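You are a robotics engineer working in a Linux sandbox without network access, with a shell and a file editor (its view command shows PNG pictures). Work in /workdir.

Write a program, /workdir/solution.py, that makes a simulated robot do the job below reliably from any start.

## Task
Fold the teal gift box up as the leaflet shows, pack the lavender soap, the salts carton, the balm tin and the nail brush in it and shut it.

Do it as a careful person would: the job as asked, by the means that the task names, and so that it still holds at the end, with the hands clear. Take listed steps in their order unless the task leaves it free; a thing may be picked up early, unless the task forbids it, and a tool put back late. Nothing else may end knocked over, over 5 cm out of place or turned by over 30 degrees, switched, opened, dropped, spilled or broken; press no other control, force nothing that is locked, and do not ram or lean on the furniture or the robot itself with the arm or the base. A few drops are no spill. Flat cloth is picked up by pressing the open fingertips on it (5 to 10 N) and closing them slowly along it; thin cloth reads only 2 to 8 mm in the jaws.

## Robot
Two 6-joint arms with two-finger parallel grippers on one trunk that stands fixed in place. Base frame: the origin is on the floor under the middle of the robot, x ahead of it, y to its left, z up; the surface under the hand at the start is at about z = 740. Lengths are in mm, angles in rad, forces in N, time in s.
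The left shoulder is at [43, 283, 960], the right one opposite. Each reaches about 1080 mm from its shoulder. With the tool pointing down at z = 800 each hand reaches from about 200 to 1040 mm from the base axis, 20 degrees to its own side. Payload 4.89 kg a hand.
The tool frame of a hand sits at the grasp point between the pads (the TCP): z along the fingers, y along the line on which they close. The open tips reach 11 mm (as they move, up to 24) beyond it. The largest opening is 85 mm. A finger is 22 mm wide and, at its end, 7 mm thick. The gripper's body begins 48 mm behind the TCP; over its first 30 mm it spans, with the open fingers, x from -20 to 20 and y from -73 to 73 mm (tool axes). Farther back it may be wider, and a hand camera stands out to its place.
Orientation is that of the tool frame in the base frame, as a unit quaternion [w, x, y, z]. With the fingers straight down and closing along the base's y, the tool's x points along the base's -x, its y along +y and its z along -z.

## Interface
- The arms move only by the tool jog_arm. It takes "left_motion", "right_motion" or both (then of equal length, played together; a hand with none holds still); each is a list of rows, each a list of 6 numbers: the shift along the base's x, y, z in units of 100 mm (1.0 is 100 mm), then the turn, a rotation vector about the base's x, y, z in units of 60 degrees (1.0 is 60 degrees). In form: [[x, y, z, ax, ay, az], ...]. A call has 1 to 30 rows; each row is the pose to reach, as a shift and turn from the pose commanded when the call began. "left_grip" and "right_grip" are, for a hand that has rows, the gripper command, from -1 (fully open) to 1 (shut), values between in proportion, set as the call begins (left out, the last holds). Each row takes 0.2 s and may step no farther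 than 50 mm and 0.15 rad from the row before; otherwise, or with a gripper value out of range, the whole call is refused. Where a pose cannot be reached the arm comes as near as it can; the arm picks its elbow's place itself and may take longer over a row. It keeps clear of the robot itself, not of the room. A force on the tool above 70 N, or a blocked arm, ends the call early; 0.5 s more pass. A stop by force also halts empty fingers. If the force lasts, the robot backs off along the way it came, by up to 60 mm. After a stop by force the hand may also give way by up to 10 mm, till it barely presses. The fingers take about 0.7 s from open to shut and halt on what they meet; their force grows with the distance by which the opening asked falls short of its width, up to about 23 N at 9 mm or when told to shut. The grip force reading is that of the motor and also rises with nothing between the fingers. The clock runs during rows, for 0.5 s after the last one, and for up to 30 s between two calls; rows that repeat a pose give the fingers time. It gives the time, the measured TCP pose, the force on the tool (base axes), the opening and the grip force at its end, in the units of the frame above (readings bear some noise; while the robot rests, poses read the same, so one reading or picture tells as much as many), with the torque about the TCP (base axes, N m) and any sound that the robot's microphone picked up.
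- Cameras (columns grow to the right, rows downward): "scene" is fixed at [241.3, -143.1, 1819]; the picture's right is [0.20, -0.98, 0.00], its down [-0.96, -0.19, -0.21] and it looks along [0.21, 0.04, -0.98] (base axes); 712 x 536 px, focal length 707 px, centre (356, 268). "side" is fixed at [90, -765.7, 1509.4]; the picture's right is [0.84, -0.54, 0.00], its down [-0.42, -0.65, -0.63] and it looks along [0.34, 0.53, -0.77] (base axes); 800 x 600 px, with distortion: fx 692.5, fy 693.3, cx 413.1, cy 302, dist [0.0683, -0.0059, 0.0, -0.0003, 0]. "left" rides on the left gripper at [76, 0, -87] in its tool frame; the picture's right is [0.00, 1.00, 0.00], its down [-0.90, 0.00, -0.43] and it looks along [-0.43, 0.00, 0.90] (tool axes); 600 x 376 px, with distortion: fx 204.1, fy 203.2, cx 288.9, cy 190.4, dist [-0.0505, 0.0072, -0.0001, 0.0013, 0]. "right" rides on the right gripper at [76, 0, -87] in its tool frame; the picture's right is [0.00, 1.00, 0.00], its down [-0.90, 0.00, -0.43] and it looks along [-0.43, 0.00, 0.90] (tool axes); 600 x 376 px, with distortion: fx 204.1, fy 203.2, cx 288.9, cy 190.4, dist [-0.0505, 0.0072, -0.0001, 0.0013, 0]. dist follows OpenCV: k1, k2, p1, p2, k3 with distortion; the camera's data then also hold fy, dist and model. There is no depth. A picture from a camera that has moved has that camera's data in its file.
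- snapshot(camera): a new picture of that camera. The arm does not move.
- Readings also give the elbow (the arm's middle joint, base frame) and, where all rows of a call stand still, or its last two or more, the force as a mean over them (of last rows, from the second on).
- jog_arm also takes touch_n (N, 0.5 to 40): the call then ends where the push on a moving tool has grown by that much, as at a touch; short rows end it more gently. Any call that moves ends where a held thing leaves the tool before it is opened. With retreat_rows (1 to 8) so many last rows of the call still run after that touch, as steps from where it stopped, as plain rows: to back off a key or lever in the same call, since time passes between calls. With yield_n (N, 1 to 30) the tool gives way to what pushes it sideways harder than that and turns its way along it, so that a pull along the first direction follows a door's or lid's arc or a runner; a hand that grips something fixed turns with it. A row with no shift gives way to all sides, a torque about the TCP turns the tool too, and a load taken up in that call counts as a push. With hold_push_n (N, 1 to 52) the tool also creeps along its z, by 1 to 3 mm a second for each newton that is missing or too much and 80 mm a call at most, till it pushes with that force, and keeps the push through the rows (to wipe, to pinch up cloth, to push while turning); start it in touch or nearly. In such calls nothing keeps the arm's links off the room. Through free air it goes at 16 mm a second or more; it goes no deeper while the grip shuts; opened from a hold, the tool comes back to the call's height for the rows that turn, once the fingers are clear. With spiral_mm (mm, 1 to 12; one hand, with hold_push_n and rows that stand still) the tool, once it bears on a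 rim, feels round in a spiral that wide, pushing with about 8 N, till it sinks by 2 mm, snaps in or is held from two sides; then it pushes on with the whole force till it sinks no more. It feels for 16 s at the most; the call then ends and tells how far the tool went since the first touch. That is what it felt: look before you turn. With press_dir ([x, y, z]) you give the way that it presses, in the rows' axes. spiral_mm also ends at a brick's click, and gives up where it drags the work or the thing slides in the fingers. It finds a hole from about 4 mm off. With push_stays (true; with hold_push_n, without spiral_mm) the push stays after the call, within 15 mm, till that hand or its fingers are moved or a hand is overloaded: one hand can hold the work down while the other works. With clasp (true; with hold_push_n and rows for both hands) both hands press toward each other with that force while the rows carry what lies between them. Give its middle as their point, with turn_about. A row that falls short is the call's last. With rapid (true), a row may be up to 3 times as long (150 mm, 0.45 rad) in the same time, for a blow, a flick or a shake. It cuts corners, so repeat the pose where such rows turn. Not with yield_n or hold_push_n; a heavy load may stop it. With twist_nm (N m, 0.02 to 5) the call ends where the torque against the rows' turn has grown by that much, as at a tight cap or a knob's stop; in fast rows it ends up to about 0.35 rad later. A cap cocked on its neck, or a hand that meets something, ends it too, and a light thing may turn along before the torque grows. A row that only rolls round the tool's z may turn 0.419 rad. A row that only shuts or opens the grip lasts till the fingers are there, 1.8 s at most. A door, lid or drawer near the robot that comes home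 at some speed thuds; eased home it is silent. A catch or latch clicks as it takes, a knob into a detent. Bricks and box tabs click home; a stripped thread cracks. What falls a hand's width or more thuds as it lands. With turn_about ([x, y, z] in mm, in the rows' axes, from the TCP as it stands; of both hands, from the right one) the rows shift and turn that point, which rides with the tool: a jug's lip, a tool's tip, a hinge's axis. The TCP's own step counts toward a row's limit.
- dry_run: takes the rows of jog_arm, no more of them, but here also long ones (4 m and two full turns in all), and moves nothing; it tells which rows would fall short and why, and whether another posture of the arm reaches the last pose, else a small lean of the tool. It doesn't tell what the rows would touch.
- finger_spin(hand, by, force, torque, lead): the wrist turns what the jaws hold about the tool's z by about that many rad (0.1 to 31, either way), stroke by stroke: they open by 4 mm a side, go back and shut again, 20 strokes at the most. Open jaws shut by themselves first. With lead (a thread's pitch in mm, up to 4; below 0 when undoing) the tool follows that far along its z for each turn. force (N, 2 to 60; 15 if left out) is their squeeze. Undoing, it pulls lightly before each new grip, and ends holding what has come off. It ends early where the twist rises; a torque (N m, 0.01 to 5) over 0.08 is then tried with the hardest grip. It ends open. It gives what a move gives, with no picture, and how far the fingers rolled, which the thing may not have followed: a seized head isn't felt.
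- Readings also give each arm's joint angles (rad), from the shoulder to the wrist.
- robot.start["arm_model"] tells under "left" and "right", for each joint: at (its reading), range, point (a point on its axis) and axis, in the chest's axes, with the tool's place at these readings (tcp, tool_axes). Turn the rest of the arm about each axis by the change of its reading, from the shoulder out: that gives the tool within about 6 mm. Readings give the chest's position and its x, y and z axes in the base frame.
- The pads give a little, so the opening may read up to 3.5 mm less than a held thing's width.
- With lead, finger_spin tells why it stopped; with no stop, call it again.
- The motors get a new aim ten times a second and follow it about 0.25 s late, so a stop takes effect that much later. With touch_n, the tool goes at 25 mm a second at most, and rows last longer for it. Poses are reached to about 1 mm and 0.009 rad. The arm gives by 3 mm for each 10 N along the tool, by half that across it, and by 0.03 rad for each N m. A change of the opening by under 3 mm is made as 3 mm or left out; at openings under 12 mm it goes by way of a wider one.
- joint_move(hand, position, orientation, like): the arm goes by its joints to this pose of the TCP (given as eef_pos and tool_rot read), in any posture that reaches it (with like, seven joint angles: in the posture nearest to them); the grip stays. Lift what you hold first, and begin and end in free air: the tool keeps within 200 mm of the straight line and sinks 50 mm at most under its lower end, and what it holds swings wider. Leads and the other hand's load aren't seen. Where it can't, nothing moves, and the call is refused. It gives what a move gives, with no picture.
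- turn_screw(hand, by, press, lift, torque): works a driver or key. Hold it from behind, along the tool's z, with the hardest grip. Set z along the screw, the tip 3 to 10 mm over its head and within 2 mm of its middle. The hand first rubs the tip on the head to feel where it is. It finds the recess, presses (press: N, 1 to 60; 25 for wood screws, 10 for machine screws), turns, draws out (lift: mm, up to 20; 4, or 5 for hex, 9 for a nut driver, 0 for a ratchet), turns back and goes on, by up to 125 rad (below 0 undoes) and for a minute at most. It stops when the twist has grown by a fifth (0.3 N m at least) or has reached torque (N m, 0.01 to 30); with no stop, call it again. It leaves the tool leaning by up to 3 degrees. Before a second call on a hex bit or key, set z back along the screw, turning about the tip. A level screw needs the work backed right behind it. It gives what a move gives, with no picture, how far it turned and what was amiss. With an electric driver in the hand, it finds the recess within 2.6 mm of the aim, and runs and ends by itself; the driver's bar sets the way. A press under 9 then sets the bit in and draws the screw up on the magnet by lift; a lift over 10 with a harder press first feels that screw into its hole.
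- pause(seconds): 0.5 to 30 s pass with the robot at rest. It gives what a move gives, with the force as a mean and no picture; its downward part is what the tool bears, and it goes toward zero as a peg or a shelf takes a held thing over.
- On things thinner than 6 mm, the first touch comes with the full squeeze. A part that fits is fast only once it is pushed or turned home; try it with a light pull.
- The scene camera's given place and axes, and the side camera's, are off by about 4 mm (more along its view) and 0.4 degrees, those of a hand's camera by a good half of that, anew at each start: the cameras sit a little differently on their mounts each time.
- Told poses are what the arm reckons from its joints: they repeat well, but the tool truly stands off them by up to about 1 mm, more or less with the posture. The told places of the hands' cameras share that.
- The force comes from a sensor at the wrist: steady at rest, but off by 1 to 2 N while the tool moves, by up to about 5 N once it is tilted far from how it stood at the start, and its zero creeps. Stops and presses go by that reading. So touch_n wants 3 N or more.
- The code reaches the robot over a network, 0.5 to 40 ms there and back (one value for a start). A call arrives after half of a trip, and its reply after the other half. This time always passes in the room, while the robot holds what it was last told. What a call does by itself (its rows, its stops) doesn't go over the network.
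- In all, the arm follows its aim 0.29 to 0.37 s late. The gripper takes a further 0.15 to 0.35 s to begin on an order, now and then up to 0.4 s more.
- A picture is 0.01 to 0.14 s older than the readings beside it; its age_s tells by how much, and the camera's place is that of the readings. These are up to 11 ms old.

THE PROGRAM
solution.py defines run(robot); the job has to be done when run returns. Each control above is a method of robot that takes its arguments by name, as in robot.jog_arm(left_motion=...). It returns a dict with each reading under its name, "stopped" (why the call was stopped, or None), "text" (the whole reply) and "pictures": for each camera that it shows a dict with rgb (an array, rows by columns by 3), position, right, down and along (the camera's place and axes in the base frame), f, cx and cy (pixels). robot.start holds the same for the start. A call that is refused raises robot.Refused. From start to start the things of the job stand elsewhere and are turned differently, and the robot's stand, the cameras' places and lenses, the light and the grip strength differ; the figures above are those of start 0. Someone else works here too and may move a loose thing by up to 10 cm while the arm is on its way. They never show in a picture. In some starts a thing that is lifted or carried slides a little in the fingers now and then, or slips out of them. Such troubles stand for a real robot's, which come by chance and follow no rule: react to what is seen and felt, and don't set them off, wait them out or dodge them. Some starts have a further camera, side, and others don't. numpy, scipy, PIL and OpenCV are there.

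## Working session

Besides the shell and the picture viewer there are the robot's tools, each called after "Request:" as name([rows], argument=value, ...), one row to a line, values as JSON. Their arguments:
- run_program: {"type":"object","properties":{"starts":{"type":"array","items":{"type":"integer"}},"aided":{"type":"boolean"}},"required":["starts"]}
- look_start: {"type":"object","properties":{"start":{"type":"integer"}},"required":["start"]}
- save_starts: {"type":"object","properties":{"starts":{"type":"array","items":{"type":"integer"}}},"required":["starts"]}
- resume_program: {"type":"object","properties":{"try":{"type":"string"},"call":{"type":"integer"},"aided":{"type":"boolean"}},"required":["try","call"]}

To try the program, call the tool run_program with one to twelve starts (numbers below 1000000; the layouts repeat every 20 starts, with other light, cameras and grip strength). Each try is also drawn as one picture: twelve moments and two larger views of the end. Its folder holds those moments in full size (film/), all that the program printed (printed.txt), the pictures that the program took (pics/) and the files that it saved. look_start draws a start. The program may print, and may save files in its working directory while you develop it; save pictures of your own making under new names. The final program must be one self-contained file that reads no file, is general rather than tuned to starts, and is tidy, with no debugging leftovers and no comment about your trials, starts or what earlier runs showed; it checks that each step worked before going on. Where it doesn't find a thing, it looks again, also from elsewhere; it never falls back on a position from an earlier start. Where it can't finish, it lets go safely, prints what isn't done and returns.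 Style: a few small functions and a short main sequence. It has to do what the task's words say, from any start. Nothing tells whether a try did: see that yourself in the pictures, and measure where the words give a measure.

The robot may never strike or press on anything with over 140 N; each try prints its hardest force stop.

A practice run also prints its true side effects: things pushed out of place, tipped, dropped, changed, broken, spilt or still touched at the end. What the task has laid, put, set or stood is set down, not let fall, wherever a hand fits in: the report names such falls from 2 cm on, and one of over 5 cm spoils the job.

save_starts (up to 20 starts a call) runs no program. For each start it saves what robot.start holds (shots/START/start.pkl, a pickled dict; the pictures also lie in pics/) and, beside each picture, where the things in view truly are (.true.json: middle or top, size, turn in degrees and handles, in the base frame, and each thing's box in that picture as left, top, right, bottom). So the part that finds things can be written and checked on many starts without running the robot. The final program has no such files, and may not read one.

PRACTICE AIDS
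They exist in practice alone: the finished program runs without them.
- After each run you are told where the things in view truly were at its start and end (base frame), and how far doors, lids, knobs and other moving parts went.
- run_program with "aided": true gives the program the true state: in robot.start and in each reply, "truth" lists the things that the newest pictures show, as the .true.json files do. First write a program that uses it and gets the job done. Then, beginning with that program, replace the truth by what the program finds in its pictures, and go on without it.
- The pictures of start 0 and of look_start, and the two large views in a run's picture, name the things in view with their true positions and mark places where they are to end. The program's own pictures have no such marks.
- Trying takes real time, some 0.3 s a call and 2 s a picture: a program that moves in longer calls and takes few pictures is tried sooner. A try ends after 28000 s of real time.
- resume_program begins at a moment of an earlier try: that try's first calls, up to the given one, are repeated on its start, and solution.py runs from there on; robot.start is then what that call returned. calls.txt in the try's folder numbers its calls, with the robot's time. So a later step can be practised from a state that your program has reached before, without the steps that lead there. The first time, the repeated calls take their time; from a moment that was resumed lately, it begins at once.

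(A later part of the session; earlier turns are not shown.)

Request:
run_program(starts=[4,5,6,10,11,13,14,16,18,19,55,49], aided=true)

```text
start 4: the program ran to its end; ended at 862 s after 384 calls; force stops 0; side effects: none; picture: runs/022_start4/film.png
truly, at the start (base frame, mm): teal gift box middle [447.0, -225.0, 741.0], turned -174.0 degrees; lavender soap middle [494.0, 271.0, 750.0], turned -120.0 degrees; teal gift box inside top [448.0, -227.0, 743.0], turned -174.0 degrees; salts carton middle [388.0, 111.0, 750.0], turned 76.0 degrees; balm tin middle [500.0, 126.0, 749.0], turned -60.0 degrees; nail brush middle [454.0, 192.0, 750.0], turned 8.0 degrees; gift box leaflet middle [699.0, 0.0, 873.0], turned -90.0 degrees; teal gift box left front ear middle [542.0, -107.0, 741.0], turned to -0.0 degrees (shut 90.0, open 0.0); teal gift box left side middle [554.0, -214.0, 741.0], turned to -0.0 degrees (shut 90.0, open 0.0); teal gift box front wall middle [436.0, -118.0, 741.0], turned to -0.0 degrees (shut 90.0, open 0.0); teal gift box wall top middle [433.0, -90.0, 741.0], turned to -0.0 degrees (shut 90.0, open 0.0); teal gift box inner wall middle [430.0, -61.0, 741.0], turned to -0.0 degrees (shut 90.0, open 0.0); teal gift box left back ear middle [565.0, -320.0, 741.0], turned to 0.0 degrees (shut 90.0, open 0.0); teal gift box back wall middle [459.0, -332.0, 741.0], turned to -0.0 degrees (shut 90.0, open 0.0); boat leaflet middle [701.0, -440.0, 873.0], turned 90.0 degrees; teal gift box right front ear middle [330.0, -130.0, 741.0], turned to -0.0 degrees (shut 90.0, open 0.0)
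truly, at the end (base frame, mm): teal gift box middle [432.0, -104.0, 741.0], turned -166.0 degrees; lavender soap middle [457.0, -82.0, 753.0], turned 104.0 degrees; teal gift box inside top [432.0, -106.0, 743.0], turned -166.0 degrees; salts carton middle [394.0, -90.0, 753.0], turned -166.0 degrees; balm tin middle [472.0, -141.0, 753.0], turned -137.0 degrees; nail brush middle [410.0, -149.0, 753.0], turned 13.0 degrees; teal gift box lid flap middle [471.0, -263.0, 933.0], turned to 64.6 degrees (shut 90.0, open 0.0); teal gift box left lid wing middle [537.0, -214.0, 857.0], turned to 93.4 degrees (shut 90.0, open 0.0); teal gift box lid middle [467.0, -248.0, 847.0], turned to 25.3 degrees (shut 90.0, open 0.0); teal gift box right lid wing middle [389.0, -250.0, 857.0], turned to 91.4 degrees (shut 90.0, open 0.0); teal gift box left back ear middle [502.0, -168.0, 767.0], turned to 89.9 degrees (shut 90.0, open 0.0); teal gift box back wall middle [456.0, -202.0, 759.0], turned to 42.3 degrees (shut 90.0, open 0.0); teal gift box right back ear middle [398.0, -193.0, 768.0], turned to 89.9 degrees (shut 90.0, open 0.0); teal gift box left side middle [511.0, -85.0, 767.0], turned to 89.8 degrees (shut 90.0, open 0.0); teal gift box right side middle [352.0, -124.0, 767.0], turned to 88.8 degrees (shut 90.0, open 0.0); teal gift box wall top middle [413.0, -28.0, 793.0], turned to 82.8 degrees (shut 90.0, open 0.0)
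truly, parts that move: teal gift box left front ear turns from 90 (shut) to 0 (open) degrees: -0 at the start, -57 to 153.3 on the way, 89.6 at the end; teal gift box left side turns from 90 (shut) to 0 (open) degrees: -0 at the start, -0 to 154.4 on the way, 89.8 at the end; teal gift box front wall turns from 90 (shut) to 0 (open) degrees: -0 at the start, -0 to 90.5 on the way, 89.5 at the end; teal gift box wall top turns from 90 (shut) to 0 (open) degrees: -0 at the start, -0.1 to 98.2 on the way, 82.8 at the end; teal gift box inner wall turns from 90 (shut) to 0 (open) degrees: -0 at the start, -0.6 to 108.4 on the way, 96.3 at the end; teal gift box left back ear turns from 90 (shut) to 0 (open) degrees: 0 at the start, -56.9 to 154.1 on the way, 89.9 at the end; teal gift box back wall turns from 90 (shut) to 0 (open) degrees: -0 at the start, -1.6 to 42.3 on the way, 42.3 at the end; teal gift box right front ear turns from 90 (shut) to 0 (open) degrees: -0 at the start, -60.6 to 154.3 on the way, 89.6 at the end
The lid is not done yet: the lid caught on something.
The lid is not done yet: the finger found nothing to press on.
The lid is not done yet: the finger found nothing to press on.
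The lid is not done yet: the finger found nothing to press on.
The lid is not done yet: the finger found nothing to press on.
The lid is not done yet: the finger found nothing to press on.
Stopped: the lid did not work out. Not done: lid.

start 5: the program ran to its end; ended at 835 s after 363 calls; force stops 0; side effects: none; picture: runs/022_start5/film.png
truly, at the start (base frame, mm): teal gift box middle [526.0, -197.0, 741.0], turned -170.0 degrees; lavender soap middle [622.0, 38.0, 750.0], turned -101.0 degrees; teal gift box inside top [526.0, -199.0, 743.0], turned -170.0 degrees; salts carton middle [510.0, 58.0, 750.0], turned 57.0 degrees; balm tin middle [464.0, 150.0, 749.0], turned -43.0 degrees; nail brush middle [601.0, 198.0, 750.0], turned 112.0 degrees; boat leaflet middle [801.0, -490.0, 873.0], turned 90.0 degrees; teal gift box left lid wing middle [659.0, -389.0, 741.0], turned to 0.0 degrees (shut 90.0, open 0.0); teal gift box left back ear middle [650.0, -283.0, 741.0], turned to 0.0 degrees (shut 90.0, open 0.0); teal gift box lid middle [563.0, -403.0, 741.0], turned to 0.0 degrees (shut 90.0, open 0.0); teal gift box lid flap middle [580.0, -499.0, 741.0], turned to 0.0 degrees (shut 90.0, open 0.0); teal gift box back wall middle [545.0, -303.0, 741.0], turned to -0.0 degrees (shut 90.0, open 0.0); teal gift box left side middle [631.0, -178.0, 741.0], turned to -0.0 degrees (shut 90.0, open 0.0); teal gift box right lid wing middle [468.0, -424.0, 741.0], turned to 0.0 degrees (shut 90.0, open 0.0); teal gift box inner wall middle [496.0, -35.0, 741.0], turned to -0.0 degrees (shut 90.0, open 0.0); gift box leaflet middle [815.0, -43.0, 873.0], turned -89.0 degrees
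truly, at the end (base frame, mm): teal gift box middle [528.0, -121.0, 741.0], turned -174.0 degrees; lavender soap middle [555.0, -101.0, 753.0], turned -84.0 degrees; teal gift box inside top [528.0, -123.0, 743.0], turned -174.0 degrees; salts carton middle [493.0, -105.0, 753.0], turned 6.0 degrees; balm tin middle [563.0, -164.0, 753.0], turned -127.0 degrees; nail brush middle [499.0, -165.0, 753.0], turned -174.0 degrees; teal gift box lid flap middle [547.0, -287.0, 932.0], turned to 63.8 degrees (shut 90.0, open 0.0); teal gift box left lid wing middle [618.0, -245.0, 857.0], turned to 92.9 degrees (shut 90.0, open 0.0); teal gift box lid middle [545.0, -271.0, 846.0], turned to 24.6 degrees (shut 90.0, open 0.0); teal gift box right lid wing middle [467.0, -263.0, 857.0], turned to 92.5 degrees (shut 90.0, open 0.0); teal gift box left back ear middle [590.0, -193.0, 768.0], turned to 89.4 degrees (shut 90.0, open 0.0); teal gift box back wall middle [539.0, -221.0, 759.0], turned to 41.8 degrees (shut 90.0, open 0.0); teal gift box right back ear middle [483.0, -205.0, 768.0], turned to 90.0 degrees (shut 90.0, open 0.0); teal gift box left side middle [609.0, -112.0, 767.0], turned to 88.8 degrees (shut 90.0, open 0.0); teal gift box right side middle [446.0, -131.0, 767.0], turned to 88.8 degrees (shut 90.0, open 0.0); teal gift box wall top middle [519.0, -43.0, 793.0], turned to 81.8 degrees (shut 90.0, open 0.0)
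truly, parts that move: teal gift box left lid wing turns from 90 (shut) to 0 (open) degrees: 0 at the start, 0 to 158.9 on the way, 92.9 at the end; teal gift box left back ear turns from 90 (shut) to 0 (open) degrees: 0 at the start, -48.7 to 153.2 on the way, 89.4 at the end; teal gift box lid turns from 90 (shut) to 0 (open) degrees: 0 at the start, -0.4 to 54.9 on the way, 24.6 at the end; teal gift box lid flap turns from 90 (shut) to 0 (open) degrees: 0 at the start, 0 to 130.7 on the way, 63.8 at the end; teal gift box back wall turns from 90 (shut) to 0 (open) degrees: -0 at the start, -1.3 to 41.8 on the way, 41.8 at the end; teal gift box left side turns from 90 (shut) to 0 (open) degrees: -0 at the start, -0 to 152.1 on the way, 88.8 at the end; teal gift box right lid wing turns from 90 (shut) to 0 (open) degrees: 0 at the start, 0 to 158.2 on the way, 92.5 at the end; teal gift box inner wall turns from 90 (shut) to 0 (open) degrees: -0 at the start, -1.1 to 110.1 on the way, 97.3 at the end
The lavender soap is not done yet: a finger came down on it.
Stopped: out of reach. Not done: lid.

start 6: the program ran to its end; ended at 943 s after 419 calls; force stops 0; side effects: none; picture: runs/022_start6/film.png
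truly, at the start (base frame, mm): teal gift box middle [344.0, -129.0, 741.0], turned -174.0 degrees; lavender soap middle [470.0, 149.0, 750.0], turned -114.0 degrees; teal gift box inside top [344.0, -131.0, 743.0], turned -174.0 degrees; salts carton middle [404.0, 342.0, 750.0], turned -17.0 degrees; balm tin middle [459.0, 232.0, 749.0], turned 69.0 degrees; nail brush middle [509.0, 357.0, 750.0], turned 27.0 degrees; boat leaflet middle [651.0, -340.0, 873.0], turned 90.0 degrees; gift box leaflet middle [670.0, 116.0, 873.0], turned -91.0 degrees; boat hull middle [855.0, -120.0, 764.0], turned 90.0 degrees; teal gift box left back ear middle [461.0, -225.0, 741.0], turned to 0.0 degrees (shut 90.0, open 0.0); teal gift box left side middle [451.0, -118.0, 741.0], turned to -0.0 degrees (shut 90.0, open 0.0); teal gift box left front ear middle [440.0, -11.0, 741.0], turned to -0.0 degrees (shut 90.0, open 0.0); teal gift box left lid wing middle [462.0, -331.0, 741.0], turned to 0.0 degrees (shut 90.0, open 0.0); main deck middle [815.0, -405.0, 748.0], turned 90.0 degrees; teal gift box back wall middle [355.0, -236.0, 741.0], turned to -0.0 degrees (shut 90.0, open 0.0); paddle wheel middle [975.0, -100.0, 764.0], turned 90.0 degrees
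truly, at the end (base frame, mm): teal gift box middle [381.0, -128.0, 741.0], turned -172.0 degrees; lavender soap middle [408.0, -105.0, 753.0], turned 97.0 degrees; teal gift box inside top [381.0, -129.0, 743.0], turned -172.0 degrees; salts carton middle [346.0, -109.0, 753.0], turned 7.0 degrees; balm tin middle [417.0, -167.0, 753.0], turned -17.0 degrees; nail brush middle [354.0, -170.0, 753.0], turned 7.0 degrees; teal gift box lid flap middle [404.0, -291.0, 933.0], turned to 62.1 degrees (shut 90.0, open 0.0); teal gift box left lid wing middle [475.0, -248.0, 857.0], turned to 92.9 degrees (shut 90.0, open 0.0); teal gift box lid middle [402.0, -275.0, 846.0], turned to 25.4 degrees (shut 90.0, open 0.0); teal gift box right lid wing middle [324.0, -269.0, 857.0], turned to 92.8 degrees (shut 90.0, open 0.0); teal gift box left back ear middle [444.0, -198.0, 767.0], turned to 90.0 degrees (shut 90.0, open 0.0); teal gift box back wall middle [395.0, -228.0, 759.0], turned to 41.9 degrees (shut 90.0, open 0.0); teal gift box right back ear middle [339.0, -213.0, 768.0], turned to 90.0 degrees (shut 90.0, open 0.0); teal gift box left side middle [462.0, -117.0, 767.0], turned to 89.9 degrees (shut 90.0, open 0.0); boat leaflet middle [651.0, -340.0, 873.0], turned 90.0 degrees; teal gift box right side middle [300.0, -139.0, 767.0], turned to 88.8 degrees (shut 90.0, open 0.0)
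truly, parts that move: teal gift box left back ear turns from 90 (shut) to 0 (open) degrees: 0 at the start, -56.2 to 153.9 on the way, 90 at the end; teal gift box left side turns from 90 (shut) to 0 (open) degrees: -0 at the start, -0 to 154.2 on the way, 89.9 at the end; teal gift box left front ear turns from 90 (shut) to 0 (open) degrees: -0 at the start, -56.3 to 153.4 on the way, 89.6 at the end; teal gift box left lid wing turns from 90 (shut) to 0 (open) degrees: 0 at the start, 0 to 158.9 on the way, 92.9 at the end; teal gift box back wall turns from 90 (shut) to 0 (open) degrees: -0 at the start, -1.2 to 41.9 on the way, 41.9 at the end; teal gift box inner wall turns from 90 (shut) to 0 (open) degrees: -0 at the start, -1.2 to 109.3 on the way, 97.3 at the end; teal gift box wall top turns from 90 (shut) to 0 (open) degrees: -0 at the start, -0.1 to 98.2 on the way, 81.9 at the end; teal gift box front wall turns from 90 (shut) to 0 (open) degrees: -0 at the start, -0 to 90.5 on the way, 89.5 at the end
The balm tin is not done yet: the fingers shut to 35 mm.
The lid is not done yet: the lid caught on something.
The lid is not done yet: the finger found nothing to press on.
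The lid is not done yet: the finger found nothing to press on.
The lid is not done yet: the finger found nothing to press on.
The lid is not done yet: the finger found nothing to press on.
The lid is not done yet: the finger found nothing to press on.
Stopped: the lid did not work out. Not done: lid.

start 10: the program ran to its end; ended at 906 s after 395 calls; force stops 2, the hardest at 70 N; side effects: none; picture: runs/022_start10/film.png
truly, at the start (base frame, mm): teal gift box middle [382.0, -195.0, 741.0], turned 165.0 degrees; lavender soap middle [353.0, 91.0, 750.0], turned 167.0 degrees; teal gift box inside top [381.0, -197.0, 743.0], turned 165.0 degrees; salts carton middle [252.0, 95.0, 750.0], turned -26.0 degrees; balm tin middle [469.0, 108.0, 749.0], turned 48.0 degrees; nail brush middle [320.0, 213.0, 750.0], turned -22.0 degrees; boat leaflet middle [651.0, -440.0, 873.0], turned 90.0 degrees; teal gift box left back ear middle [458.0, -325.0, 741.0], turned to 0.0 degrees (shut 90.0, open 0.0); teal gift box left side middle [485.0, -222.0, 741.0], turned to -0.0 degrees (shut 90.0, open 0.0); gift box leaflet middle [648.0, 68.0, 873.0], turned -90.0 degrees; teal gift box left lid wing middle [421.0, -425.0, 741.0], turned to 0.0 degrees (shut 90.0, open 0.0); teal gift box back wall middle [354.0, -299.0, 741.0], turned to -0.0 degrees (shut 90.0, open 0.0); teal gift box left front ear middle [513.0, -118.0, 741.0], turned to -0.0 degrees (shut 90.0, open 0.0); teal gift box lid middle [328.0, -397.0, 741.0], turned to 0.0 degrees (shut 90.0, open 0.0); teal gift box front wall middle [409.0, -91.0, 741.0], turned to -0.0 degrees (shut 90.0, open 0.0); teal gift box wall top middle [416.0, -63.0, 741.0], turned to -0.0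 degrees (shut 90.0, open 0.0)
truly, at the end (base frame, mm): teal gift box middle [379.0, -153.0, 741.0], turned -179.0 degrees; lavender soap middle [410.0, -131.0, 753.0], turned 91.0 degrees; teal gift box inside top [379.0, -155.0, 743.0], turned -179.0 degrees; salts carton middle [345.0, -128.0, 753.0], turned 1.0 degrees; balm tin middle [412.0, -195.0, 753.0], turned -41.0 degrees; nail brush middle [348.0, -190.0, 753.0], turned 1.0 degrees; teal gift box lid flap middle [381.0, -254.0, 937.0], turned to 74.4 degrees (shut 90.0, open 0.0); teal gift box left lid wing middle [457.0, -251.0, 859.0], turned to 93.1 degrees (shut 90.0, open 0.0); teal gift box lid middle [381.0, -272.0, 855.0], turned to 42.3 degrees (shut 90.0, open 0.0); teal gift box right lid wing middle [305.0, -254.0, 859.0], turned to 92.2 degrees (shut 90.0, open 0.0); teal gift box left back ear middle [433.0, -230.0, 767.0], turned to 89.5 degrees (shut 90.0, open 0.0); teal gift box back wall middle [381.0, -252.0, 760.0], turned to 46.1 degrees (shut 90.0, open 0.0); teal gift box right back ear middle [327.0, -233.0, 768.0], turned to 88.8 degrees (shut 90.0, open 0.0); teal gift box left side middle [461.0, -151.0, 767.0], turned to 89.8 degrees (shut 90.0, open 0.0); teal gift box wall top middle [378.0, -74.0, 793.0], turned to 81.5 degrees (shut 90.0, open 0.0); teal gift box right side middle [297.0, -154.0, 767.0], turned to 88.8 degrees (shut 90.0, open 0.0)
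truly, parts that move: teal gift box left back ear turns from 90 (shut) to 0 (open) degrees: 0 at the start, -57.5 to 153.5 on the way, 89.5 at the end; teal gift box left side turns from 90 (shut) to 0 (open) degrees: -0 at the start, -0 to 154.5 on the way, 89.8 at the end; teal gift box left lid wing turns from 90 (shut) to 0 (open) degrees: 0 at the start, 0 to 159.7 on the way, 93.1 at the end; teal gift box back wall turns from 90 (shut) to 0 (open) degrees: -0 at the start, -1.2 to 46.1 on the way, 46.1 at the end; teal gift box left front ear turns from 90 (shut) to 0 (open) degrees: -0 at the start, -57.5 to 153.6 on the way, 89.6 at the end; teal gift box lid turns from 90 (shut) to 0 (open) degrees: 0 at the start, -0.4 to 79.3 on the way, 42.3 at the end; teal gift box front wall turns from 90 (shut) to 0 (open) degrees: -0 at the start, -0 to 90.5 on the way, 89.5 at the end; teal gift box wall top turns from 90 (shut) to 0 (open) degrees: -0 at the start, -0.1 to 98.2 on the way, 81.5 at the end
The lid is not done yet: the lid caught on something.
The lid is not done yet: the finger found nothing to press on.
The lid is not done yet: the finger found nothing to press on.
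The lid is not done yet: the finger found nothing to press on.
The lid is not done yet: the finger found nothing to press on.
The lid is not done yet: the finger found nothing to press on.
Stopped: the lid did not work out. Not done: lid.

start 11: the program ran to its end; ended at 909 s after 394 calls; force stops 0; side effects: none; picture: runs/022_start11/film.png
truly, at the start (base frame, mm): teal gift box middle [395.0, -162.0, 741.0], turned 166.0 degrees; lavender soap middle [387.0, 142.0, 750.0], turned -78.0 degrees; teal gift box inside top [395.0, -163.0, 743.0], turned 166.0 degrees; salts carton middle [484.0, 83.0, 750.0], turned -18.0 degrees; balm tin middle [468.0, 179.0, 749.0], turned -28.0 degrees; nail brush middle [319.0, 48.0, 750.0], turned -138.0 degrees; teal gift box left side middle [499.0, -187.0, 741.0], turned to -0.0 degrees (shut 90.0, open 0.0); teal gift box left back ear middle [474.0, -291.0, 741.0], turned to 0.0 degrees (shut 90.0, open 0.0); gift box leaflet middle [698.0, 30.0, 873.0], turned -84.0 degrees; teal gift box left front ear middle [525.0, -83.0, 741.0], turned to -0.0 degrees (shut 90.0, open 0.0); boat leaflet middle [701.0, -490.0, 873.0], turned 90.0 degrees; teal gift box left lid wing middle [438.0, -391.0, 741.0], turned to 0.0 degrees (shut 90.0, open 0.0); teal gift box back wall middle [370.0, -266.0, 741.0], turned to -0.0 degrees (shut 90.0, open 0.0); teal gift box front wall middle [421.0, -57.0, 741.0], turned to -0.0 degrees (shut 90.0, open 0.0); teal gift box wall top middle [428.0, -29.0, 741.0], turned to -0.0 degrees (shut 90.0, open 0.0); boat hull middle [905.0, -270.0, 764.0], turned 90.0 degrees
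truly, at the end (base frame, mm): teal gift box middle [438.0, -123.0, 741.0], turned -164.0 degrees; lavender soap middle [463.0, -97.0, 753.0], turned -74.0 degrees; teal gift box inside top [438.0, -125.0, 743.0], turned -164.0 degrees; salts carton middle [399.0, -109.0, 753.0], turned 16.0 degrees; balm tin middle [480.0, -156.0, 753.0], turned -107.0 degrees; nail brush middle [417.0, -169.0, 753.0], turned -164.0 degrees; teal gift box lid flap middle [480.0, -274.0, 935.0], turned to 64.7 degrees (shut 90.0, open 0.0); teal gift box left lid wing middle [545.0, -226.0, 858.0], turned to 92.1 degrees (shut 90.0, open 0.0); teal gift box lid middle [477.0, -263.0, 848.0], turned to 27.3 degrees (shut 90.0, open 0.0); teal gift box right lid wing middle [399.0, -267.0, 858.0], turned to 92.9 degrees (shut 90.0, open 0.0); teal gift box left back ear middle [510.0, -184.0, 767.0], turned to 89.9 degrees (shut 90.0, open 0.0); teal gift box right back ear middle [407.0, -213.0, 768.0], turned to 89.7 degrees (shut 90.0, open 0.0); teal gift box back wall middle [465.0, -220.0, 759.0], turned to 42.7 degrees (shut 90.0, open 0.0); teal gift box left side middle [516.0, -101.0, 767.0], turned to 89.7 degrees (shut 90.0, open 0.0); teal gift box wall top middle [416.0, -48.0, 793.0], turned to 81.8 degrees (shut 90.0, open 0.0); teal gift box right side middle [359.0, -145.0, 767.0], turned to 88.8 degrees (shut 90.0, open 0.0)
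truly, parts that move: teal gift box left side turns from 90 (shut) to 0 (open) degrees: -0 at the start, -0 to 153.4 on the way, 89.7 at the end; teal gift box left back ear turns from 90 (shut) to 0 (open) degrees: 0 at the start, -53.7 to 153.8 on the way, 89.9 at the end; teal gift box left front ear turns from 90 (shut) to 0 (open) degrees: -0 at the start, -53.7 to 154.1 on the way, 89.6 at the end; teal gift box left lid wing turns from 90 (shut) to 0 (open) degrees: 0 at the start, 0 to 157.6 on the way, 92.1 at the end; teal gift box back wall turns from 90 (shut) to 0 (open) degrees: -0 at the start, -1.2 to 42.7 on the way, 42.7 at the end; teal gift box front wall turns from 90 (shut) to 0 (open) degrees: -0 at the start, -0 to 90.5 on the way, 89.5 at the end; teal gift box wall top turns from 90 (shut) to 0 (open) degrees: -0 at the start, -0.1 to 98.2 on the way, 81.8 at the end; teal gift box inner wall turns from 90 (shut) to 0 (open) degrees: -0 at the start, -0.7 to 108.5 on the way, 97.3 at the end
The lid is not done yet: the lid caught on something.
The lid is not done yet: the finger found nothing to press on.
The lid is not done yet: the finger found nothing to press on.
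The lid is not done yet: the finger found nothing to press on.
The lid is not done yet: the finger found nothing to press on.
The lid is not done yet: the lid caught on something.
Stopped: the lid did not work out. Not done: lid.

start 13: the program ran to its end; ended at 960 s after 469 calls; force stops 0; side effects: none; picture: runs/022_start13/film.png
truly, at the start (base frame, mm): teal gift box middle [391.0, -23.0, 741.0], turned -175.0 degrees; lavender soap middle [476.0, 197.0, 750.0], turned -134.0 degrees; teal gift box inside top [391.0, -24.0, 743.0], turned -175.0 degrees; salts carton middle [462.0, 302.0, 750.0], turned -86.0 degrees; balm tin middle [390.0, 239.0, 749.0], turned -56.0 degrees; nail brush middle [277.0, 216.0, 750.0], turned -21.0 degrees; gift box leaflet middle [662.0, 115.0, 873.0], turned -90.0 degrees; teal gift box left side middle [498.0, -12.0, 741.0], turned to -0.0 degrees (shut 90.0, open 0.0); teal gift box left back ear middle [508.0, -119.0, 741.0], turned to 0.0 degrees (shut 90.0, open 0.0); teal gift box left front ear middle [487.0, 95.0, 741.0], turned to -0.0 degrees (shut 90.0, open 0.0); teal gift box back wall middle [401.0, -129.0, 741.0], turned to -0.0 degrees (shut 90.0, open 0.0); teal gift box left lid wing middle [507.0, -225.0, 741.0], turned to 0.0 degrees (shut 90.0, open 0.0); teal gift box front wall middle [381.0, 84.0, 741.0], turned to -0.0 degrees (shut 90.0, open 0.0); teal gift box lid middle [411.0, -231.0, 741.0], turned to 0.0 degrees (shut 90.0, open 0.0); teal gift box wall top middle [378.0, 113.0, 741.0], turned to -0.0 degrees (shut 90.0, open 0.0); boat leaflet middle [651.0, -340.0, 873.0], turned 90.0 degrees
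truly, at the end (base frame, mm): teal gift box middle [375.0, -131.0, 741.0], turned 179.0 degrees; lavender soap middle [404.0, -113.0, 753.0], turned 89.0 degrees; teal gift box inside top [375.0, -133.0, 743.0], turned 179.0 degrees; salts carton middle [343.0, -108.0, 753.0], turned -1.0 degrees; balm tin middle [490.0, 23.0, 749.0], turned -34.0 degrees; nail brush middle [277.0, 216.0, 750.0], turned -21.0 degrees; teal gift box lid flap middle [371.0, -371.0, 881.0], turned to 73.2 degrees (shut 90.0, open 0.0); teal gift box left lid wing middle [448.0, -308.0, 834.0], turned to 91.8 degrees (shut 90.0, open 0.0); teal gift box lid middle [372.0, -316.0, 817.0], turned to -0.4 degrees (shut 90.0, open 0.0); teal gift box left back ear middle [427.0, -211.0, 767.0], turned to 89.4 degrees (shut 90.0, open 0.0); teal gift box left side middle [457.0, -133.0, 767.0], turned to 89.7 degrees (shut 90.0, open 0.0); teal gift box right lid wing middle [296.0, -306.0, 834.0], turned to 93.2 degrees (shut 90.0, open 0.0); teal gift box wall top middle [376.0, -53.0, 793.0], turned to 81.8 degrees (shut 90.0, open 0.0); teal gift box back wall middle [373.0, -234.0, 757.0], turned to 36.3 degrees (shut 90.0, open 0.0); teal gift box right back ear middle [320.0, -209.0, 768.0], turned to 89.8 degrees (shut 90.0, open 0.0); teal gift box left front ear middle [429.0, -54.0, 767.0], turned to 89.6 degrees (shut 90.0, open 0.0)
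truly, parts that move: teal gift box left side turns from 90 (shut) to 0 (open) degrees: -0 at the start, -0 to 153.8 on the way, 89.7 at the end; teal gift box left back ear turns from 90 (shut) to 0 (open) degrees: 0 at the start, -55 to 153.4 on the way, 89.4 at the end; teal gift box left front ear turns from 90 (shut) to 0 (open) degrees: -0 at the start, -55 to 153.9 on the way, 89.6 at the end; teal gift box back wall turns from 90 (shut) to 0 (open) degrees: -0 at the start, -1.2 to 36.3 on the way, 36.3 at the end; teal gift box left lid wing turns from 90 (shut) to 0 (open) degrees: 0 at the start, 0 to 157 on the way, 91.8 at the end; teal gift box front wall turns from 90 (shut) to 0 (open) degrees: -0 at the start, -0 to 90.5 on the way, 89.5 at the end; teal gift box lid turns from 90 (shut) to 0 (open) degrees: 0 at the start, -0.4 to 3.5 on the way, -0.4 at the end; teal gift box wall top turns from 90 (shut) to 0 (open) degrees: -0 at the start, -0.1 to 98.2 on the way, 81.8 at the end
The near side is not done yet: its edge did not lift.
The near side is not done yet: the picture does not show it in place.
The balm tin is not done yet: stopped in row 18 (left hand): the held thing left the tool; the commanded pose is now the measured one.
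The balm tin is not done yet: the balm tin was not seen.
The balm tin is not done yet: the balm tin was not seen.
The balm tin is not done yet: the balm tin was not seen.
The balm tin is not done yet: the balm tin was not seen.
The balm tin is not done yet: the balm tin was not seen.
Stopped: the balm tin did not work out. Not done: balm tin, nail brush, lid.

start 14: the program ran to its end; ended at 973 s after 436 calls; force stops 0; side effects: none; picture: runs/022_start14/film.png
truly, at the start (base frame, mm): teal gift box middle [404.0, -120.0, 741.0], turned -170.0 degrees; lavender soap middle [519.0, 376.0, 750.0], turned 165.0 degrees; teal gift box inside top [404.0, -122.0, 743.0], turned -170.0 degrees; salts carton middle [519.0, 217.0, 750.0], turned 150.0 degrees; balm tin middle [329.0, 146.0, 749.0], turned 128.0 degrees; nail brush middle [412.0, 331.0, 750.0], turned 102.0 degrees; teal gift box left side middle [509.0, -101.0, 741.0], turned to -0.0 degrees (shut 90.0, open 0.0); gift box leaflet middle [701.0, 170.0, 873.0], turned -90.0 degrees; teal gift box left back ear middle [528.0, -207.0, 741.0], turned to 0.0 degrees (shut 90.0, open 0.0); teal gift box left front ear middle [490.0, 4.0, 741.0], turned to -0.0 degrees (shut 90.0, open 0.0); teal gift box back wall middle [423.0, -226.0, 741.0], turned to -0.0 degrees (shut 90.0, open 0.0); teal gift box front wall middle [385.0, -15.0, 741.0], turned to -0.0 degrees (shut 90.0, open 0.0); boat leaflet middle [701.0, -340.0, 873.0], turned 90.0 degrees; teal gift box left lid wing middle [537.0, -312.0, 741.0], turned to 0.0 degrees (shut 90.0, open 0.0); teal gift box wall top middle [380.0, 14.0, 741.0], turned to -0.0 degrees (shut 90.0, open 0.0); teal gift box inner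 wall middle [375.0, 42.0, 741.0], turned to -0.0 degrees (shut 90.0, open 0.0)
truly, at the end (base frame, mm): teal gift box middle [431.0, -121.0, 741.0], turned -173.0 degrees; lavender soap middle [458.0, -101.0, 753.0], turned 97.0 degrees; teal gift box inside top [431.0, -123.0, 743.0], turned -173.0 degrees; salts carton middle [394.0, -104.0, 753.0], turned -173.0 degrees; balm tin middle [466.0, -163.0, 753.0], turned 44.0 degrees; nail brush middle [405.0, -164.0, 753.0], turned -173.0 degrees; teal gift box lid flap middle [450.0, -288.0, 930.0], turned to 67.5 degrees (shut 90.0, open 0.0); teal gift box left lid wing middle [522.0, -246.0, 856.0], turned to 92.2 degrees (shut 90.0, open 0.0); teal gift box lid middle [448.0, -272.0, 845.0], turned to 24.2 degrees (shut 90.0, open 0.0); teal gift box right lid wing middle [371.0, -264.0, 856.0], turned to 92.2 degrees (shut 90.0, open 0.0); teal gift box left back ear middle [493.0, -193.0, 767.0], turned to 89.7 degrees (shut 90.0, open 0.0); teal gift box back wall middle [443.0, -222.0, 759.0], turned to 41.6 degrees (shut 90.0, open 0.0); teal gift box right back ear middle [387.0, -205.0, 768.0], turned to 90.0 degrees (shut 90.0, open 0.0); teal gift box left side middle [512.0, -112.0, 767.0], turned to 89.6 degrees (shut 90.0, open 0.0); teal gift box wall top middle [421.0, -43.0, 793.0], turned to 82.3 degrees (shut 90.0, open 0.0); teal gift box right side middle [349.0, -131.0, 767.0], turned to 88.8 degrees (shut 90.0, open 0.0)
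truly, parts that move: teal gift box left side turns from 90 (shut) to 0 (open) degrees: -0 at the start, -0 to 154.4 on the way, 89.6 at the end; teal gift box left back ear turns from 90 (shut) to 0 (open) degrees: 0 at the start, -57.1 to 153.8 on the way, 89.7 at the end; teal gift box left front ear turns from 90 (shut) to 0 (open) degrees: -0 at the start, -57.2 to 153.4 on the way, 89.6 at the end; teal gift box back wall turns from 90 (shut) to 0 (open) degrees: -0 at the start, -1.3 to 41.6 on the way, 41.6 at the end; teal gift box front wall turns from 90 (shut) to 0 (open) degrees: -0 at the start, -0 to 90.5 on the way, 89.5 at the end; teal gift box left lid wing turns from 90 (shut) to 0 (open) degrees: 0 at the start, 0 to 157.7 on the way, 92.2 at the end; teal gift box wall top turns from 90 (shut) to 0 (open) degrees: -0 at the start, -0.1 to 98.2 on the way, 82.3 at the end; teal gift box inner wall turns from 90 (shut) to 0 (open) degrees: -0 at the start, -1 to 109.4 on the way, 96.8 at the end
The near side is not done yet: the picture does not show it in place.
The near side is not done yet: the picture does not show it in place.
The lid is not done yet: the lid caught on something.
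The lid is not done yet: the finger found nothing to press on.
The lid is not done yet: the finger found nothing to press on.
The lid is not done yet: the finger found nothing to press on.
The lid is not done yet: the finger found nothing to press on.
The lid is not done yet: the finger found nothing to press on.
Stopped: the lid did not work out. Not done: lid.

start 16: the program ran to its end; ended at 969 s after 428 calls; force stops 0; side effects: none; picture: runs/022_start16/film.png
truly, at the start (base frame, mm): teal gift box middle [378.0, -41.0, 741.0], turned -175.0 degrees; lavender soap middle [327.0, 318.0, 750.0], turned 83.0 degrees; teal gift box inside top [378.0, -42.0, 743.0], turned -175.0 degrees; salts carton middle [468.0, 180.0, 750.0], turned -2.0 degrees; balm tin middle [385.0, 217.0, 749.0], turned 23.0 degrees; nail brush middle [296.0, 178.0, 750.0], turned 107.0 degrees; teal gift box left side middle [485.0, -32.0, 741.0], turned to -0.0 degrees (shut 90.0, open 0.0); teal gift box left back ear middle [494.0, -138.0, 741.0], turned to 0.0 degrees (shut 90.0, open 0.0); gift box leaflet middle [681.0, 190.0, 873.0], turned -82.0 degrees; teal gift box left front ear middle [476.0, 76.0, 741.0], turned to -0.0 degrees (shut 90.0, open 0.0); teal gift box back wall middle [388.0, -148.0, 741.0], turned to -0.0 degrees (shut 90.0, open 0.0); teal gift box left lid wing middle [493.0, -244.0, 741.0], turned to 0.0 degrees (shut 90.0, open 0.0); teal gift box front wall middle [369.0, 66.0, 741.0], turned to -0.0 degrees (shut 90.0, open 0.0); teal gift box wall top middle [367.0, 95.0, 741.0], turned to -0.0 degrees (shut 90.0, open 0.0); boat leaflet middle [701.0, -340.0, 873.0], turned 90.0 degrees; teal gift box lid middle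 [396.0, -249.0, 741.0], turned to 0.0 degrees (shut 90.0, open 0.0)
truly, at the end (base frame, mm): teal gift box middle [435.0, -129.0, 741.0], turned -172.0 degrees; lavender soap middle [463.0, -108.0, 753.0], turned 98.0 degrees; teal gift box inside top [435.0, -131.0, 743.0], turned -172.0 degrees; salts carton middle [398.0, -111.0, 753.0], turned 8.0 degrees; balm tin middle [473.0, -168.0, 753.0], turned -59.0 degrees; nail brush middle [409.0, -171.0, 753.0], turned -172.0 degrees; teal gift box lid flap middle [459.0, -290.0, 934.0], turned to 61.2 degrees (shut 90.0, open 0.0); teal gift box left lid wing middle [530.0, -248.0, 857.0], turned to 91.6 degrees (shut 90.0, open 0.0); teal gift box lid middle [457.0, -276.0, 847.0], turned to 26.3 degrees (shut 90.0, open 0.0); teal gift box right lid wing middle [378.0, -270.0, 857.0], turned to 91.5 degrees (shut 90.0, open 0.0); teal gift box left back ear middle [499.0, -199.0, 768.0], turned to 89.7 degrees (shut 90.0, open 0.0); teal gift box back wall middle [450.0, -229.0, 759.0], turned to 42.0 degrees (shut 90.0, open 0.0); teal gift box right back ear middle [394.0, -214.0, 768.0], turned to 89.9 degrees (shut 90.0, open 0.0); teal gift box left side middle [516.0, -117.0, 767.0], turned to 88.8 degrees (shut 90.0, open 0.0); boat leaflet middle [701.0, -340.0, 873.0], turned 90.0 degrees; teal gift box right side middle [354.0, -141.0, 767.0], turned to 88.8 degrees (shut 90.0, open 0.0)
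truly, parts that move: teal gift box left side turns from 90 (shut) to 0 (open) degrees: -0 at the start, -0 to 150.7 on the way, 88.8 at the end; teal gift box left back ear turns from 90 (shut) to 0 (open) degrees: 0 at the start, -43.6 to 153.6 on the way, 89.7 at the end; teal gift box left front ear turns from 90 (shut) to 0 (open) degrees: -0 at the start, -43.7 to 153.3 on the way, 89.6 at the end; teal gift box back wall turns from 90 (shut) to 0 (open) degrees: -0 at the start, -1.2 to 42 on the way, 42 at the end; teal gift box left lid wing turns from 90 (shut) to 0 (open) degrees: 0 at the start, 0 to 156.8 on the way, 91.6 at the end; teal gift box front wall turns from 90 (shut) to 0 (open) degrees: -0 at the start, -0 to 90.5 on the way, 89.5 at the end; teal gift box wall top turns from 90 (shut) to 0 (open) degrees: -0 at the start, -0.1 to 97.9 on the way, 81.8 at the end; teal gift box lid turns from 90 (shut) to 0 (open) degrees: 0 at the start, -0.5 to 56.3 on the way, 26.3 at the end
The front wall is not done yet: the picture does not show it in place.
The salts carton is not done yet: the fingers shut to 34 mm.
The lid is not done yet: the lid caught on something.
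The lid is not done yet: the finger found nothing to press on.
The lid is not done yet: the finger found nothing to press on.
The lid is not done yet: the finger found nothing to press on.
The lid is not done yet: the finger found nothing to press on.
The lid is not done yet: the finger found nothing to press on.
Stopped: the lid did not work out. Not done: lid.

start 18: the program ran to its end; ended at 808 s after 338 calls; force stops 0; side effects: none; picture: runs/022_start18/film.png
truly, at the start (base frame, mm): teal gift box middle [526.0, -126.0, 741.0], turned 174.0 degrees; lavender soap middle [650.0, 294.0, 750.0], turned 175.0 degrees; teal gift box inside top [526.0, -128.0, 743.0], turned 174.0 degrees; salts carton middle [641.0, 148.0, 750.0], turned 62.0 degrees; balm tin middle [658.0, 66.0, 749.0], turned -179.0 degrees; nail brush middle [534.0, 141.0, 750.0], turned 47.0 degrees; teal gift box back wall middle [515.0, -233.0, 741.0], turned to -0.0 degrees (shut 90.0, open 0.0); teal gift box left side middle [633.0, -138.0, 741.0], turned to -0.0 degrees (shut 90.0, open 0.0); teal gift box left back ear middle [621.0, -244.0, 741.0], turned to 0.0 degrees (shut 90.0, open 0.0); teal gift box right side middle [420.0, -115.0, 741.0], turned to -0.0 degrees (shut 90.0, open 0.0); teal gift box right back ear middle [409.0, -221.0, 741.0], turned to 0.0 degrees (shut 90.0, open 0.0); teal gift box front wall middle [538.0, -20.0, 741.0], turned to -0.0 degrees (shut 90.0, open 0.0); teal gift box lid middle [504.0, -334.0, 741.0], turned to 0.0 degrees (shut 90.0, open 0.0); teal gift box left front ear middle [644.0, -31.0, 741.0], turned to -0.0 degrees (shut 90.0, open 0.0); teal gift box wall top middle [541.0, 9.0, 741.0], turned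 to -0.0 degrees (shut 90.0, open 0.0); teal gift box right front ear middle [431.0, -8.0, 741.0], turned to -0.0 degrees (shut 90.0, open 0.0)
truly, at the end (base frame, mm): teal gift box middle [524.0, -126.0, 741.0], turned 179.0 degrees; lavender soap middle [553.0, -109.0, 753.0], turned 89.0 degrees; teal gift box inside top [523.0, -128.0, 743.0], turned 179.0 degrees; salts carton middle [489.0, -102.0, 753.0], turned -1.0 degrees; balm tin middle [553.0, -170.0, 753.0], turned 90.0 degrees; nail brush middle [490.0, -163.0, 753.0], turned -1.0 degrees; teal gift box lid middle [523.0, -133.0, 791.0], turned to 93.4 degrees (shut 90.0, open 0.0); teal gift box left back ear middle [575.0, -205.0, 767.0], turned to 89.4 degrees (shut 90.0, open 0.0); teal gift box left lid wing middle [600.0, -131.0, 771.0], turned to 91.9 degrees (shut 90.0, open 0.0); teal gift box back wall middle [522.0, -209.0, 767.0], turned to 87.6 degrees (shut 90.0, open 0.0); teal gift box left side middle [605.0, -127.0, 767.0], turned to 89.6 degrees (shut 90.0, open 0.0); teal gift box wall top middle [525.0, -47.0, 793.0], turned to 82.1 degrees (shut 90.0, open 0.0); teal gift box right back ear middle [469.0, -204.0, 767.0], turned to 89.4 degrees (shut 90.0, open 0.0); teal gift box right lid wing middle [447.0, -129.0, 771.0], turned to 91.8 degrees (shut 90.0, open 0.0); teal gift box lid flap middle [525.0, -56.0, 769.0], turned to 86.4 degrees (shut 90.0, open 0.0); teal gift box left front ear middle [577.0, -48.0, 767.0], turned to 89.6 degrees (shut 90.0, open 0.0)
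truly, parts that move: teal gift box back wall turns from 90 (shut) to 0 (open) degrees: -0 at the start, -1.2 to 87.6 on the way, 87.6 at the end; teal gift box left side turns from 90 (shut) to 0 (open) degrees: -0 at the start, -0 to 152.6 on the way, 89.6 at the end; teal gift box left back ear turns from 90 (shut) to 0 (open) degrees: 0 at the start, -50.7 to 153.9 on the way, 89.4 at the end; teal gift box right side turns from 90 (shut) to 0 (open) degrees: -0 at the start, -0 to 156.5 on the way, 89.6 at the end; teal gift box right back ear turns from 90 (shut) to 0 (open) degrees: 0 at the start, -64.3 to 154.2 on the way, 89.4 at the end; teal gift box front wall turns from 90 (shut) to 0 (open) degrees: -0 at the start, -0 to 90.5 on the way, 89.5 at the end; teal gift box lid turns from 90 (shut) to 0 (open) degrees: 0 at the start, -0.3 to 93.4 on the way, 93.4 at the end; teal gift box left front ear turns from 90 (shut) to 0 (open) degrees: -0 at the start, -50.7 to 154.1 on the way, 89.6 at the end
The box is folded, packed and shut.

start 19: the program ran to its end; ended at 913 s after 408 calls; force stops 0; side effects: none; picture: runs/022_start19/film.png
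truly, at the start (base frame, mm): teal gift box middle [406.0, -95.0, 741.0], turned 163.0 degrees; lavender soap middle [480.0, 154.0, 750.0], turned -76.0 degrees; teal gift box inside top [406.0, -96.0, 743.0], turned 163.0 degrees; salts carton middle [496.0, 351.0, 750.0], turned 80.0 degrees; balm tin middle [376.0, 219.0, 749.0], turned 82.0 degrees; nail brush middle [388.0, 320.0, 750.0], turned -154.0 degrees; teal gift box left front ear middle [539.0, -22.0, 741.0], turned to -0.0 degrees (shut 90.0, open 0.0); teal gift box left side middle [509.0, -125.0, 741.0], turned to -0.0 degrees (shut 90.0, open 0.0); gift box leaflet middle [699.0, 100.0, 873.0], turned -90.0 degrees; teal gift box front wall middle [437.0, 8.0, 741.0], turned to -0.0 degrees (shut 90.0, open 0.0); teal gift box wall top middle [445.0, 36.0, 741.0], turned to -0.0 degrees (shut 90.0, open 0.0); teal gift box left back ear middle [478.0, -227.0, 741.0], turned to 0.0 degrees (shut 90.0, open 0.0); teal gift box inner wall middle [453.0, 63.0, 741.0], turned to -0.0 degrees (shut 90.0, open 0.0); teal gift box back wall middle [376.0, -197.0, 741.0], turned to -0.0 degrees (shut 90.0, open 0.0); boat leaflet middle [701.0, -340.0, 873.0], turned 90.0 degrees; teal gift box right front ear middle [334.0, 39.0, 741.0], turned to -0.0 degrees (shut 90.0, open 0.0)
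truly, at the end (base frame, mm): teal gift box middle [431.0, -118.0, 741.0], turned -170.0 degrees; lavender soap middle [458.0, -95.0, 753.0], turned -80.0 degrees; teal gift box inside top [431.0, -120.0, 743.0], turned -170.0 degrees; salts carton middle [394.0, -101.0, 753.0], turned -170.0 degrees; balm tin middle [469.0, -157.0, 753.0], turned 2.0 degrees; nail brush middle [407.0, -161.0, 753.0], turned -171.0 degrees; teal gift box lid flap middle [459.0, -280.0, 933.0], turned to 64.4 degrees (shut 90.0, open 0.0); teal gift box left lid wing middle [529.0, -235.0, 857.0], turned to 92.2 degrees (shut 90.0, open 0.0); teal gift box lid middle [456.0, -265.0, 846.0], turned to 25.4 degrees (shut 90.0, open 0.0); teal gift box right lid wing middle [378.0, -261.0, 857.0], turned to 92.2 degrees (shut 90.0, open 0.0); teal gift box left back ear middle [497.0, -186.0, 767.0], turned to 90.0 degrees (shut 90.0, open 0.0); teal gift box back wall middle [448.0, -217.0, 759.0], turned to 42.0 degrees (shut 90.0, open 0.0); teal gift box right back ear middle [392.0, -204.0, 768.0], turned to 89.7 degrees (shut 90.0, open 0.0); teal gift box left side middle [511.0, -104.0, 767.0], turned to 89.9 degrees (shut 90.0, open 0.0); boat leaflet middle [701.0, -340.0, 873.0], turned 90.0 degrees; teal gift box right side middle [350.0, -132.0, 767.0], turned to 88.8 degrees (shut 90.0, open 0.0)
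truly, parts that move: teal gift box left front ear turns from 90 (shut) to 0 (open) degrees: -0 at the start, -59.5 to 153.6 on the way, 89.6 at the end; teal gift box left side turns from 90 (shut) to 0 (open) degrees: -0 at the start, -0 to 155.1 on the way, 89.9 at the end; teal gift box front wall turns from 90 (shut) to 0 (open) degrees: -0 at the start, -0 to 90.5 on the way, 89.5 at the end; teal gift box wall top turns from 90 (shut) to 0 (open) degrees: -0 at the start, -0.1 to 98.2 on the way, 81.9 at the end; teal gift box left back ear turns from 90 (shut) to 0 (open) degrees: 0 at the start, -59.4 to 154.1 on the way, 90 at the end; teal gift box inner wall turns from 90 (shut) to 0 (open) degrees: -0 at the start, -1.4 to 108.5 on the way, 97.2 at the end; teal gift box back wall turns from 90 (shut) to 0 (open) degrees: -0 at the start, -1.2 to 42 on the way, 42 at the end; teal gift box right front ear turns from 90 (shut) to 0 (open) degrees: -0 at the start, -58.3 to 153.4 on the way, 89.8 at the end
The nail brush is not done yet: the fingers shut to 24 mm.
The lid is not done yet: the lid caught on something.
The lid is not done yet: the finger found nothing to press on.
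The lid is not done yet: the finger found nothing to press on.
The lid is not done yet: the finger found nothing to press on.
The lid is not done yet: the finger found nothing to press on.
The lid is not done yet: the finger found nothing to press on.
Stopped: the lid did not work out. Not done: lid.

start 55: the program ran to its end; ended at 833 s after 351 calls; force stops 1, the hardest at 70 N; side effects: none; picture: runs/022_start55/film.png
truly, at the start (base frame, mm): teal gift box middle [346.0, -56.0, 741.0], turned -173.0 degrees; lavender soap middle [496.0, 111.0, 750.0], turned 88.0 degrees; teal gift box inside top [346.0, -58.0, 743.0], turned -173.0 degrees; salts carton middle [417.0, 284.0, 750.0], turned -128.0 degrees; balm tin middle [306.0, 247.0, 749.0], turned 39.0 degrees; nail brush middle [475.0, 206.0, 750.0], turned 168.0 degrees; teal gift box left back ear middle [465.0, -149.0, 741.0], turned to 0.0 degrees (shut 90.0, open 0.0); teal gift box left side middle [452.0, -43.0, 741.0], turned to -0.0 degrees (shut 90.0, open 0.0); gift box leaflet middle [657.0, 124.0, 873.0], turned -89.0 degrees; boat leaflet middle [651.0, -340.0, 873.0], turned 90.0 degrees; teal gift box left lid wing middle [467.0, -255.0, 741.0], turned to 0.0 degrees (shut 90.0, open 0.0); teal gift box left front ear middle [439.0, 64.0, 741.0], turned to -0.0 degrees (shut 90.0, open 0.0); teal gift box back wall middle [358.0, -162.0, 741.0], turned to -0.0 degrees (shut 90.0, open 0.0); teal gift box lid middle [371.0, -264.0, 741.0], turned to 0.0 degrees (shut 90.0, open 0.0); teal gift box front wall middle [333.0, 51.0, 741.0], turned to -0.0 degrees (shut 90.0, open 0.0); teal gift box wall top middle [330.0, 79.0, 741.0], turned to -0.0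 degrees (shut 90.0, open 0.0)
truly, at the end (base frame, mm): teal gift box middle [376.0, -133.0, 741.0], turned 179.0 degrees; lavender soap middle [405.0, -115.0, 753.0], turned 89.0 degrees; teal gift box inside top [376.0, -135.0, 743.0], turned 179.0 degrees; salts carton middle [342.0, -110.0, 753.0], turned 180.0 degrees; balm tin middle [406.0, -177.0, 753.0], turned -53.0 degrees; nail brush middle [343.0, -170.0, 753.0], turned 179.0 degrees; teal gift box lid middle [376.0, -140.0, 793.0], turned to 92.0 degrees (shut 90.0, open 0.0); teal gift box left lid wing middle [452.0, -137.0, 773.0], turned to 92.5 degrees (shut 90.0, open 0.0); teal gift box left back ear middle [428.0, -212.0, 767.0], turned to 89.4 degrees (shut 90.0, open 0.0); teal gift box back wall middle [375.0, -216.0, 767.0], turned to 87.5 degrees (shut 90.0, open 0.0); teal gift box left side middle [457.0, -134.0, 767.0], turned to 89.5 degrees (shut 90.0, open 0.0); teal gift box wall top middle [376.0, -54.0, 793.0], turned to 82.4 degrees (shut 90.0, open 0.0); teal gift box right back ear middle [322.0, -211.0, 767.0], turned to 89.4 degrees (shut 90.0, open 0.0); teal gift box right lid wing middle [299.0, -136.0, 773.0], turned to 92.5 degrees (shut 90.0, open 0.0); teal gift box lid flap middle [376.0, -63.0, 773.0], turned to 87.6 degrees (shut 90.0, open 0.0); teal gift box left front ear middle [429.0, -55.0, 767.0], turned to 89.6 degrees (shut 90.0, open 0.0)
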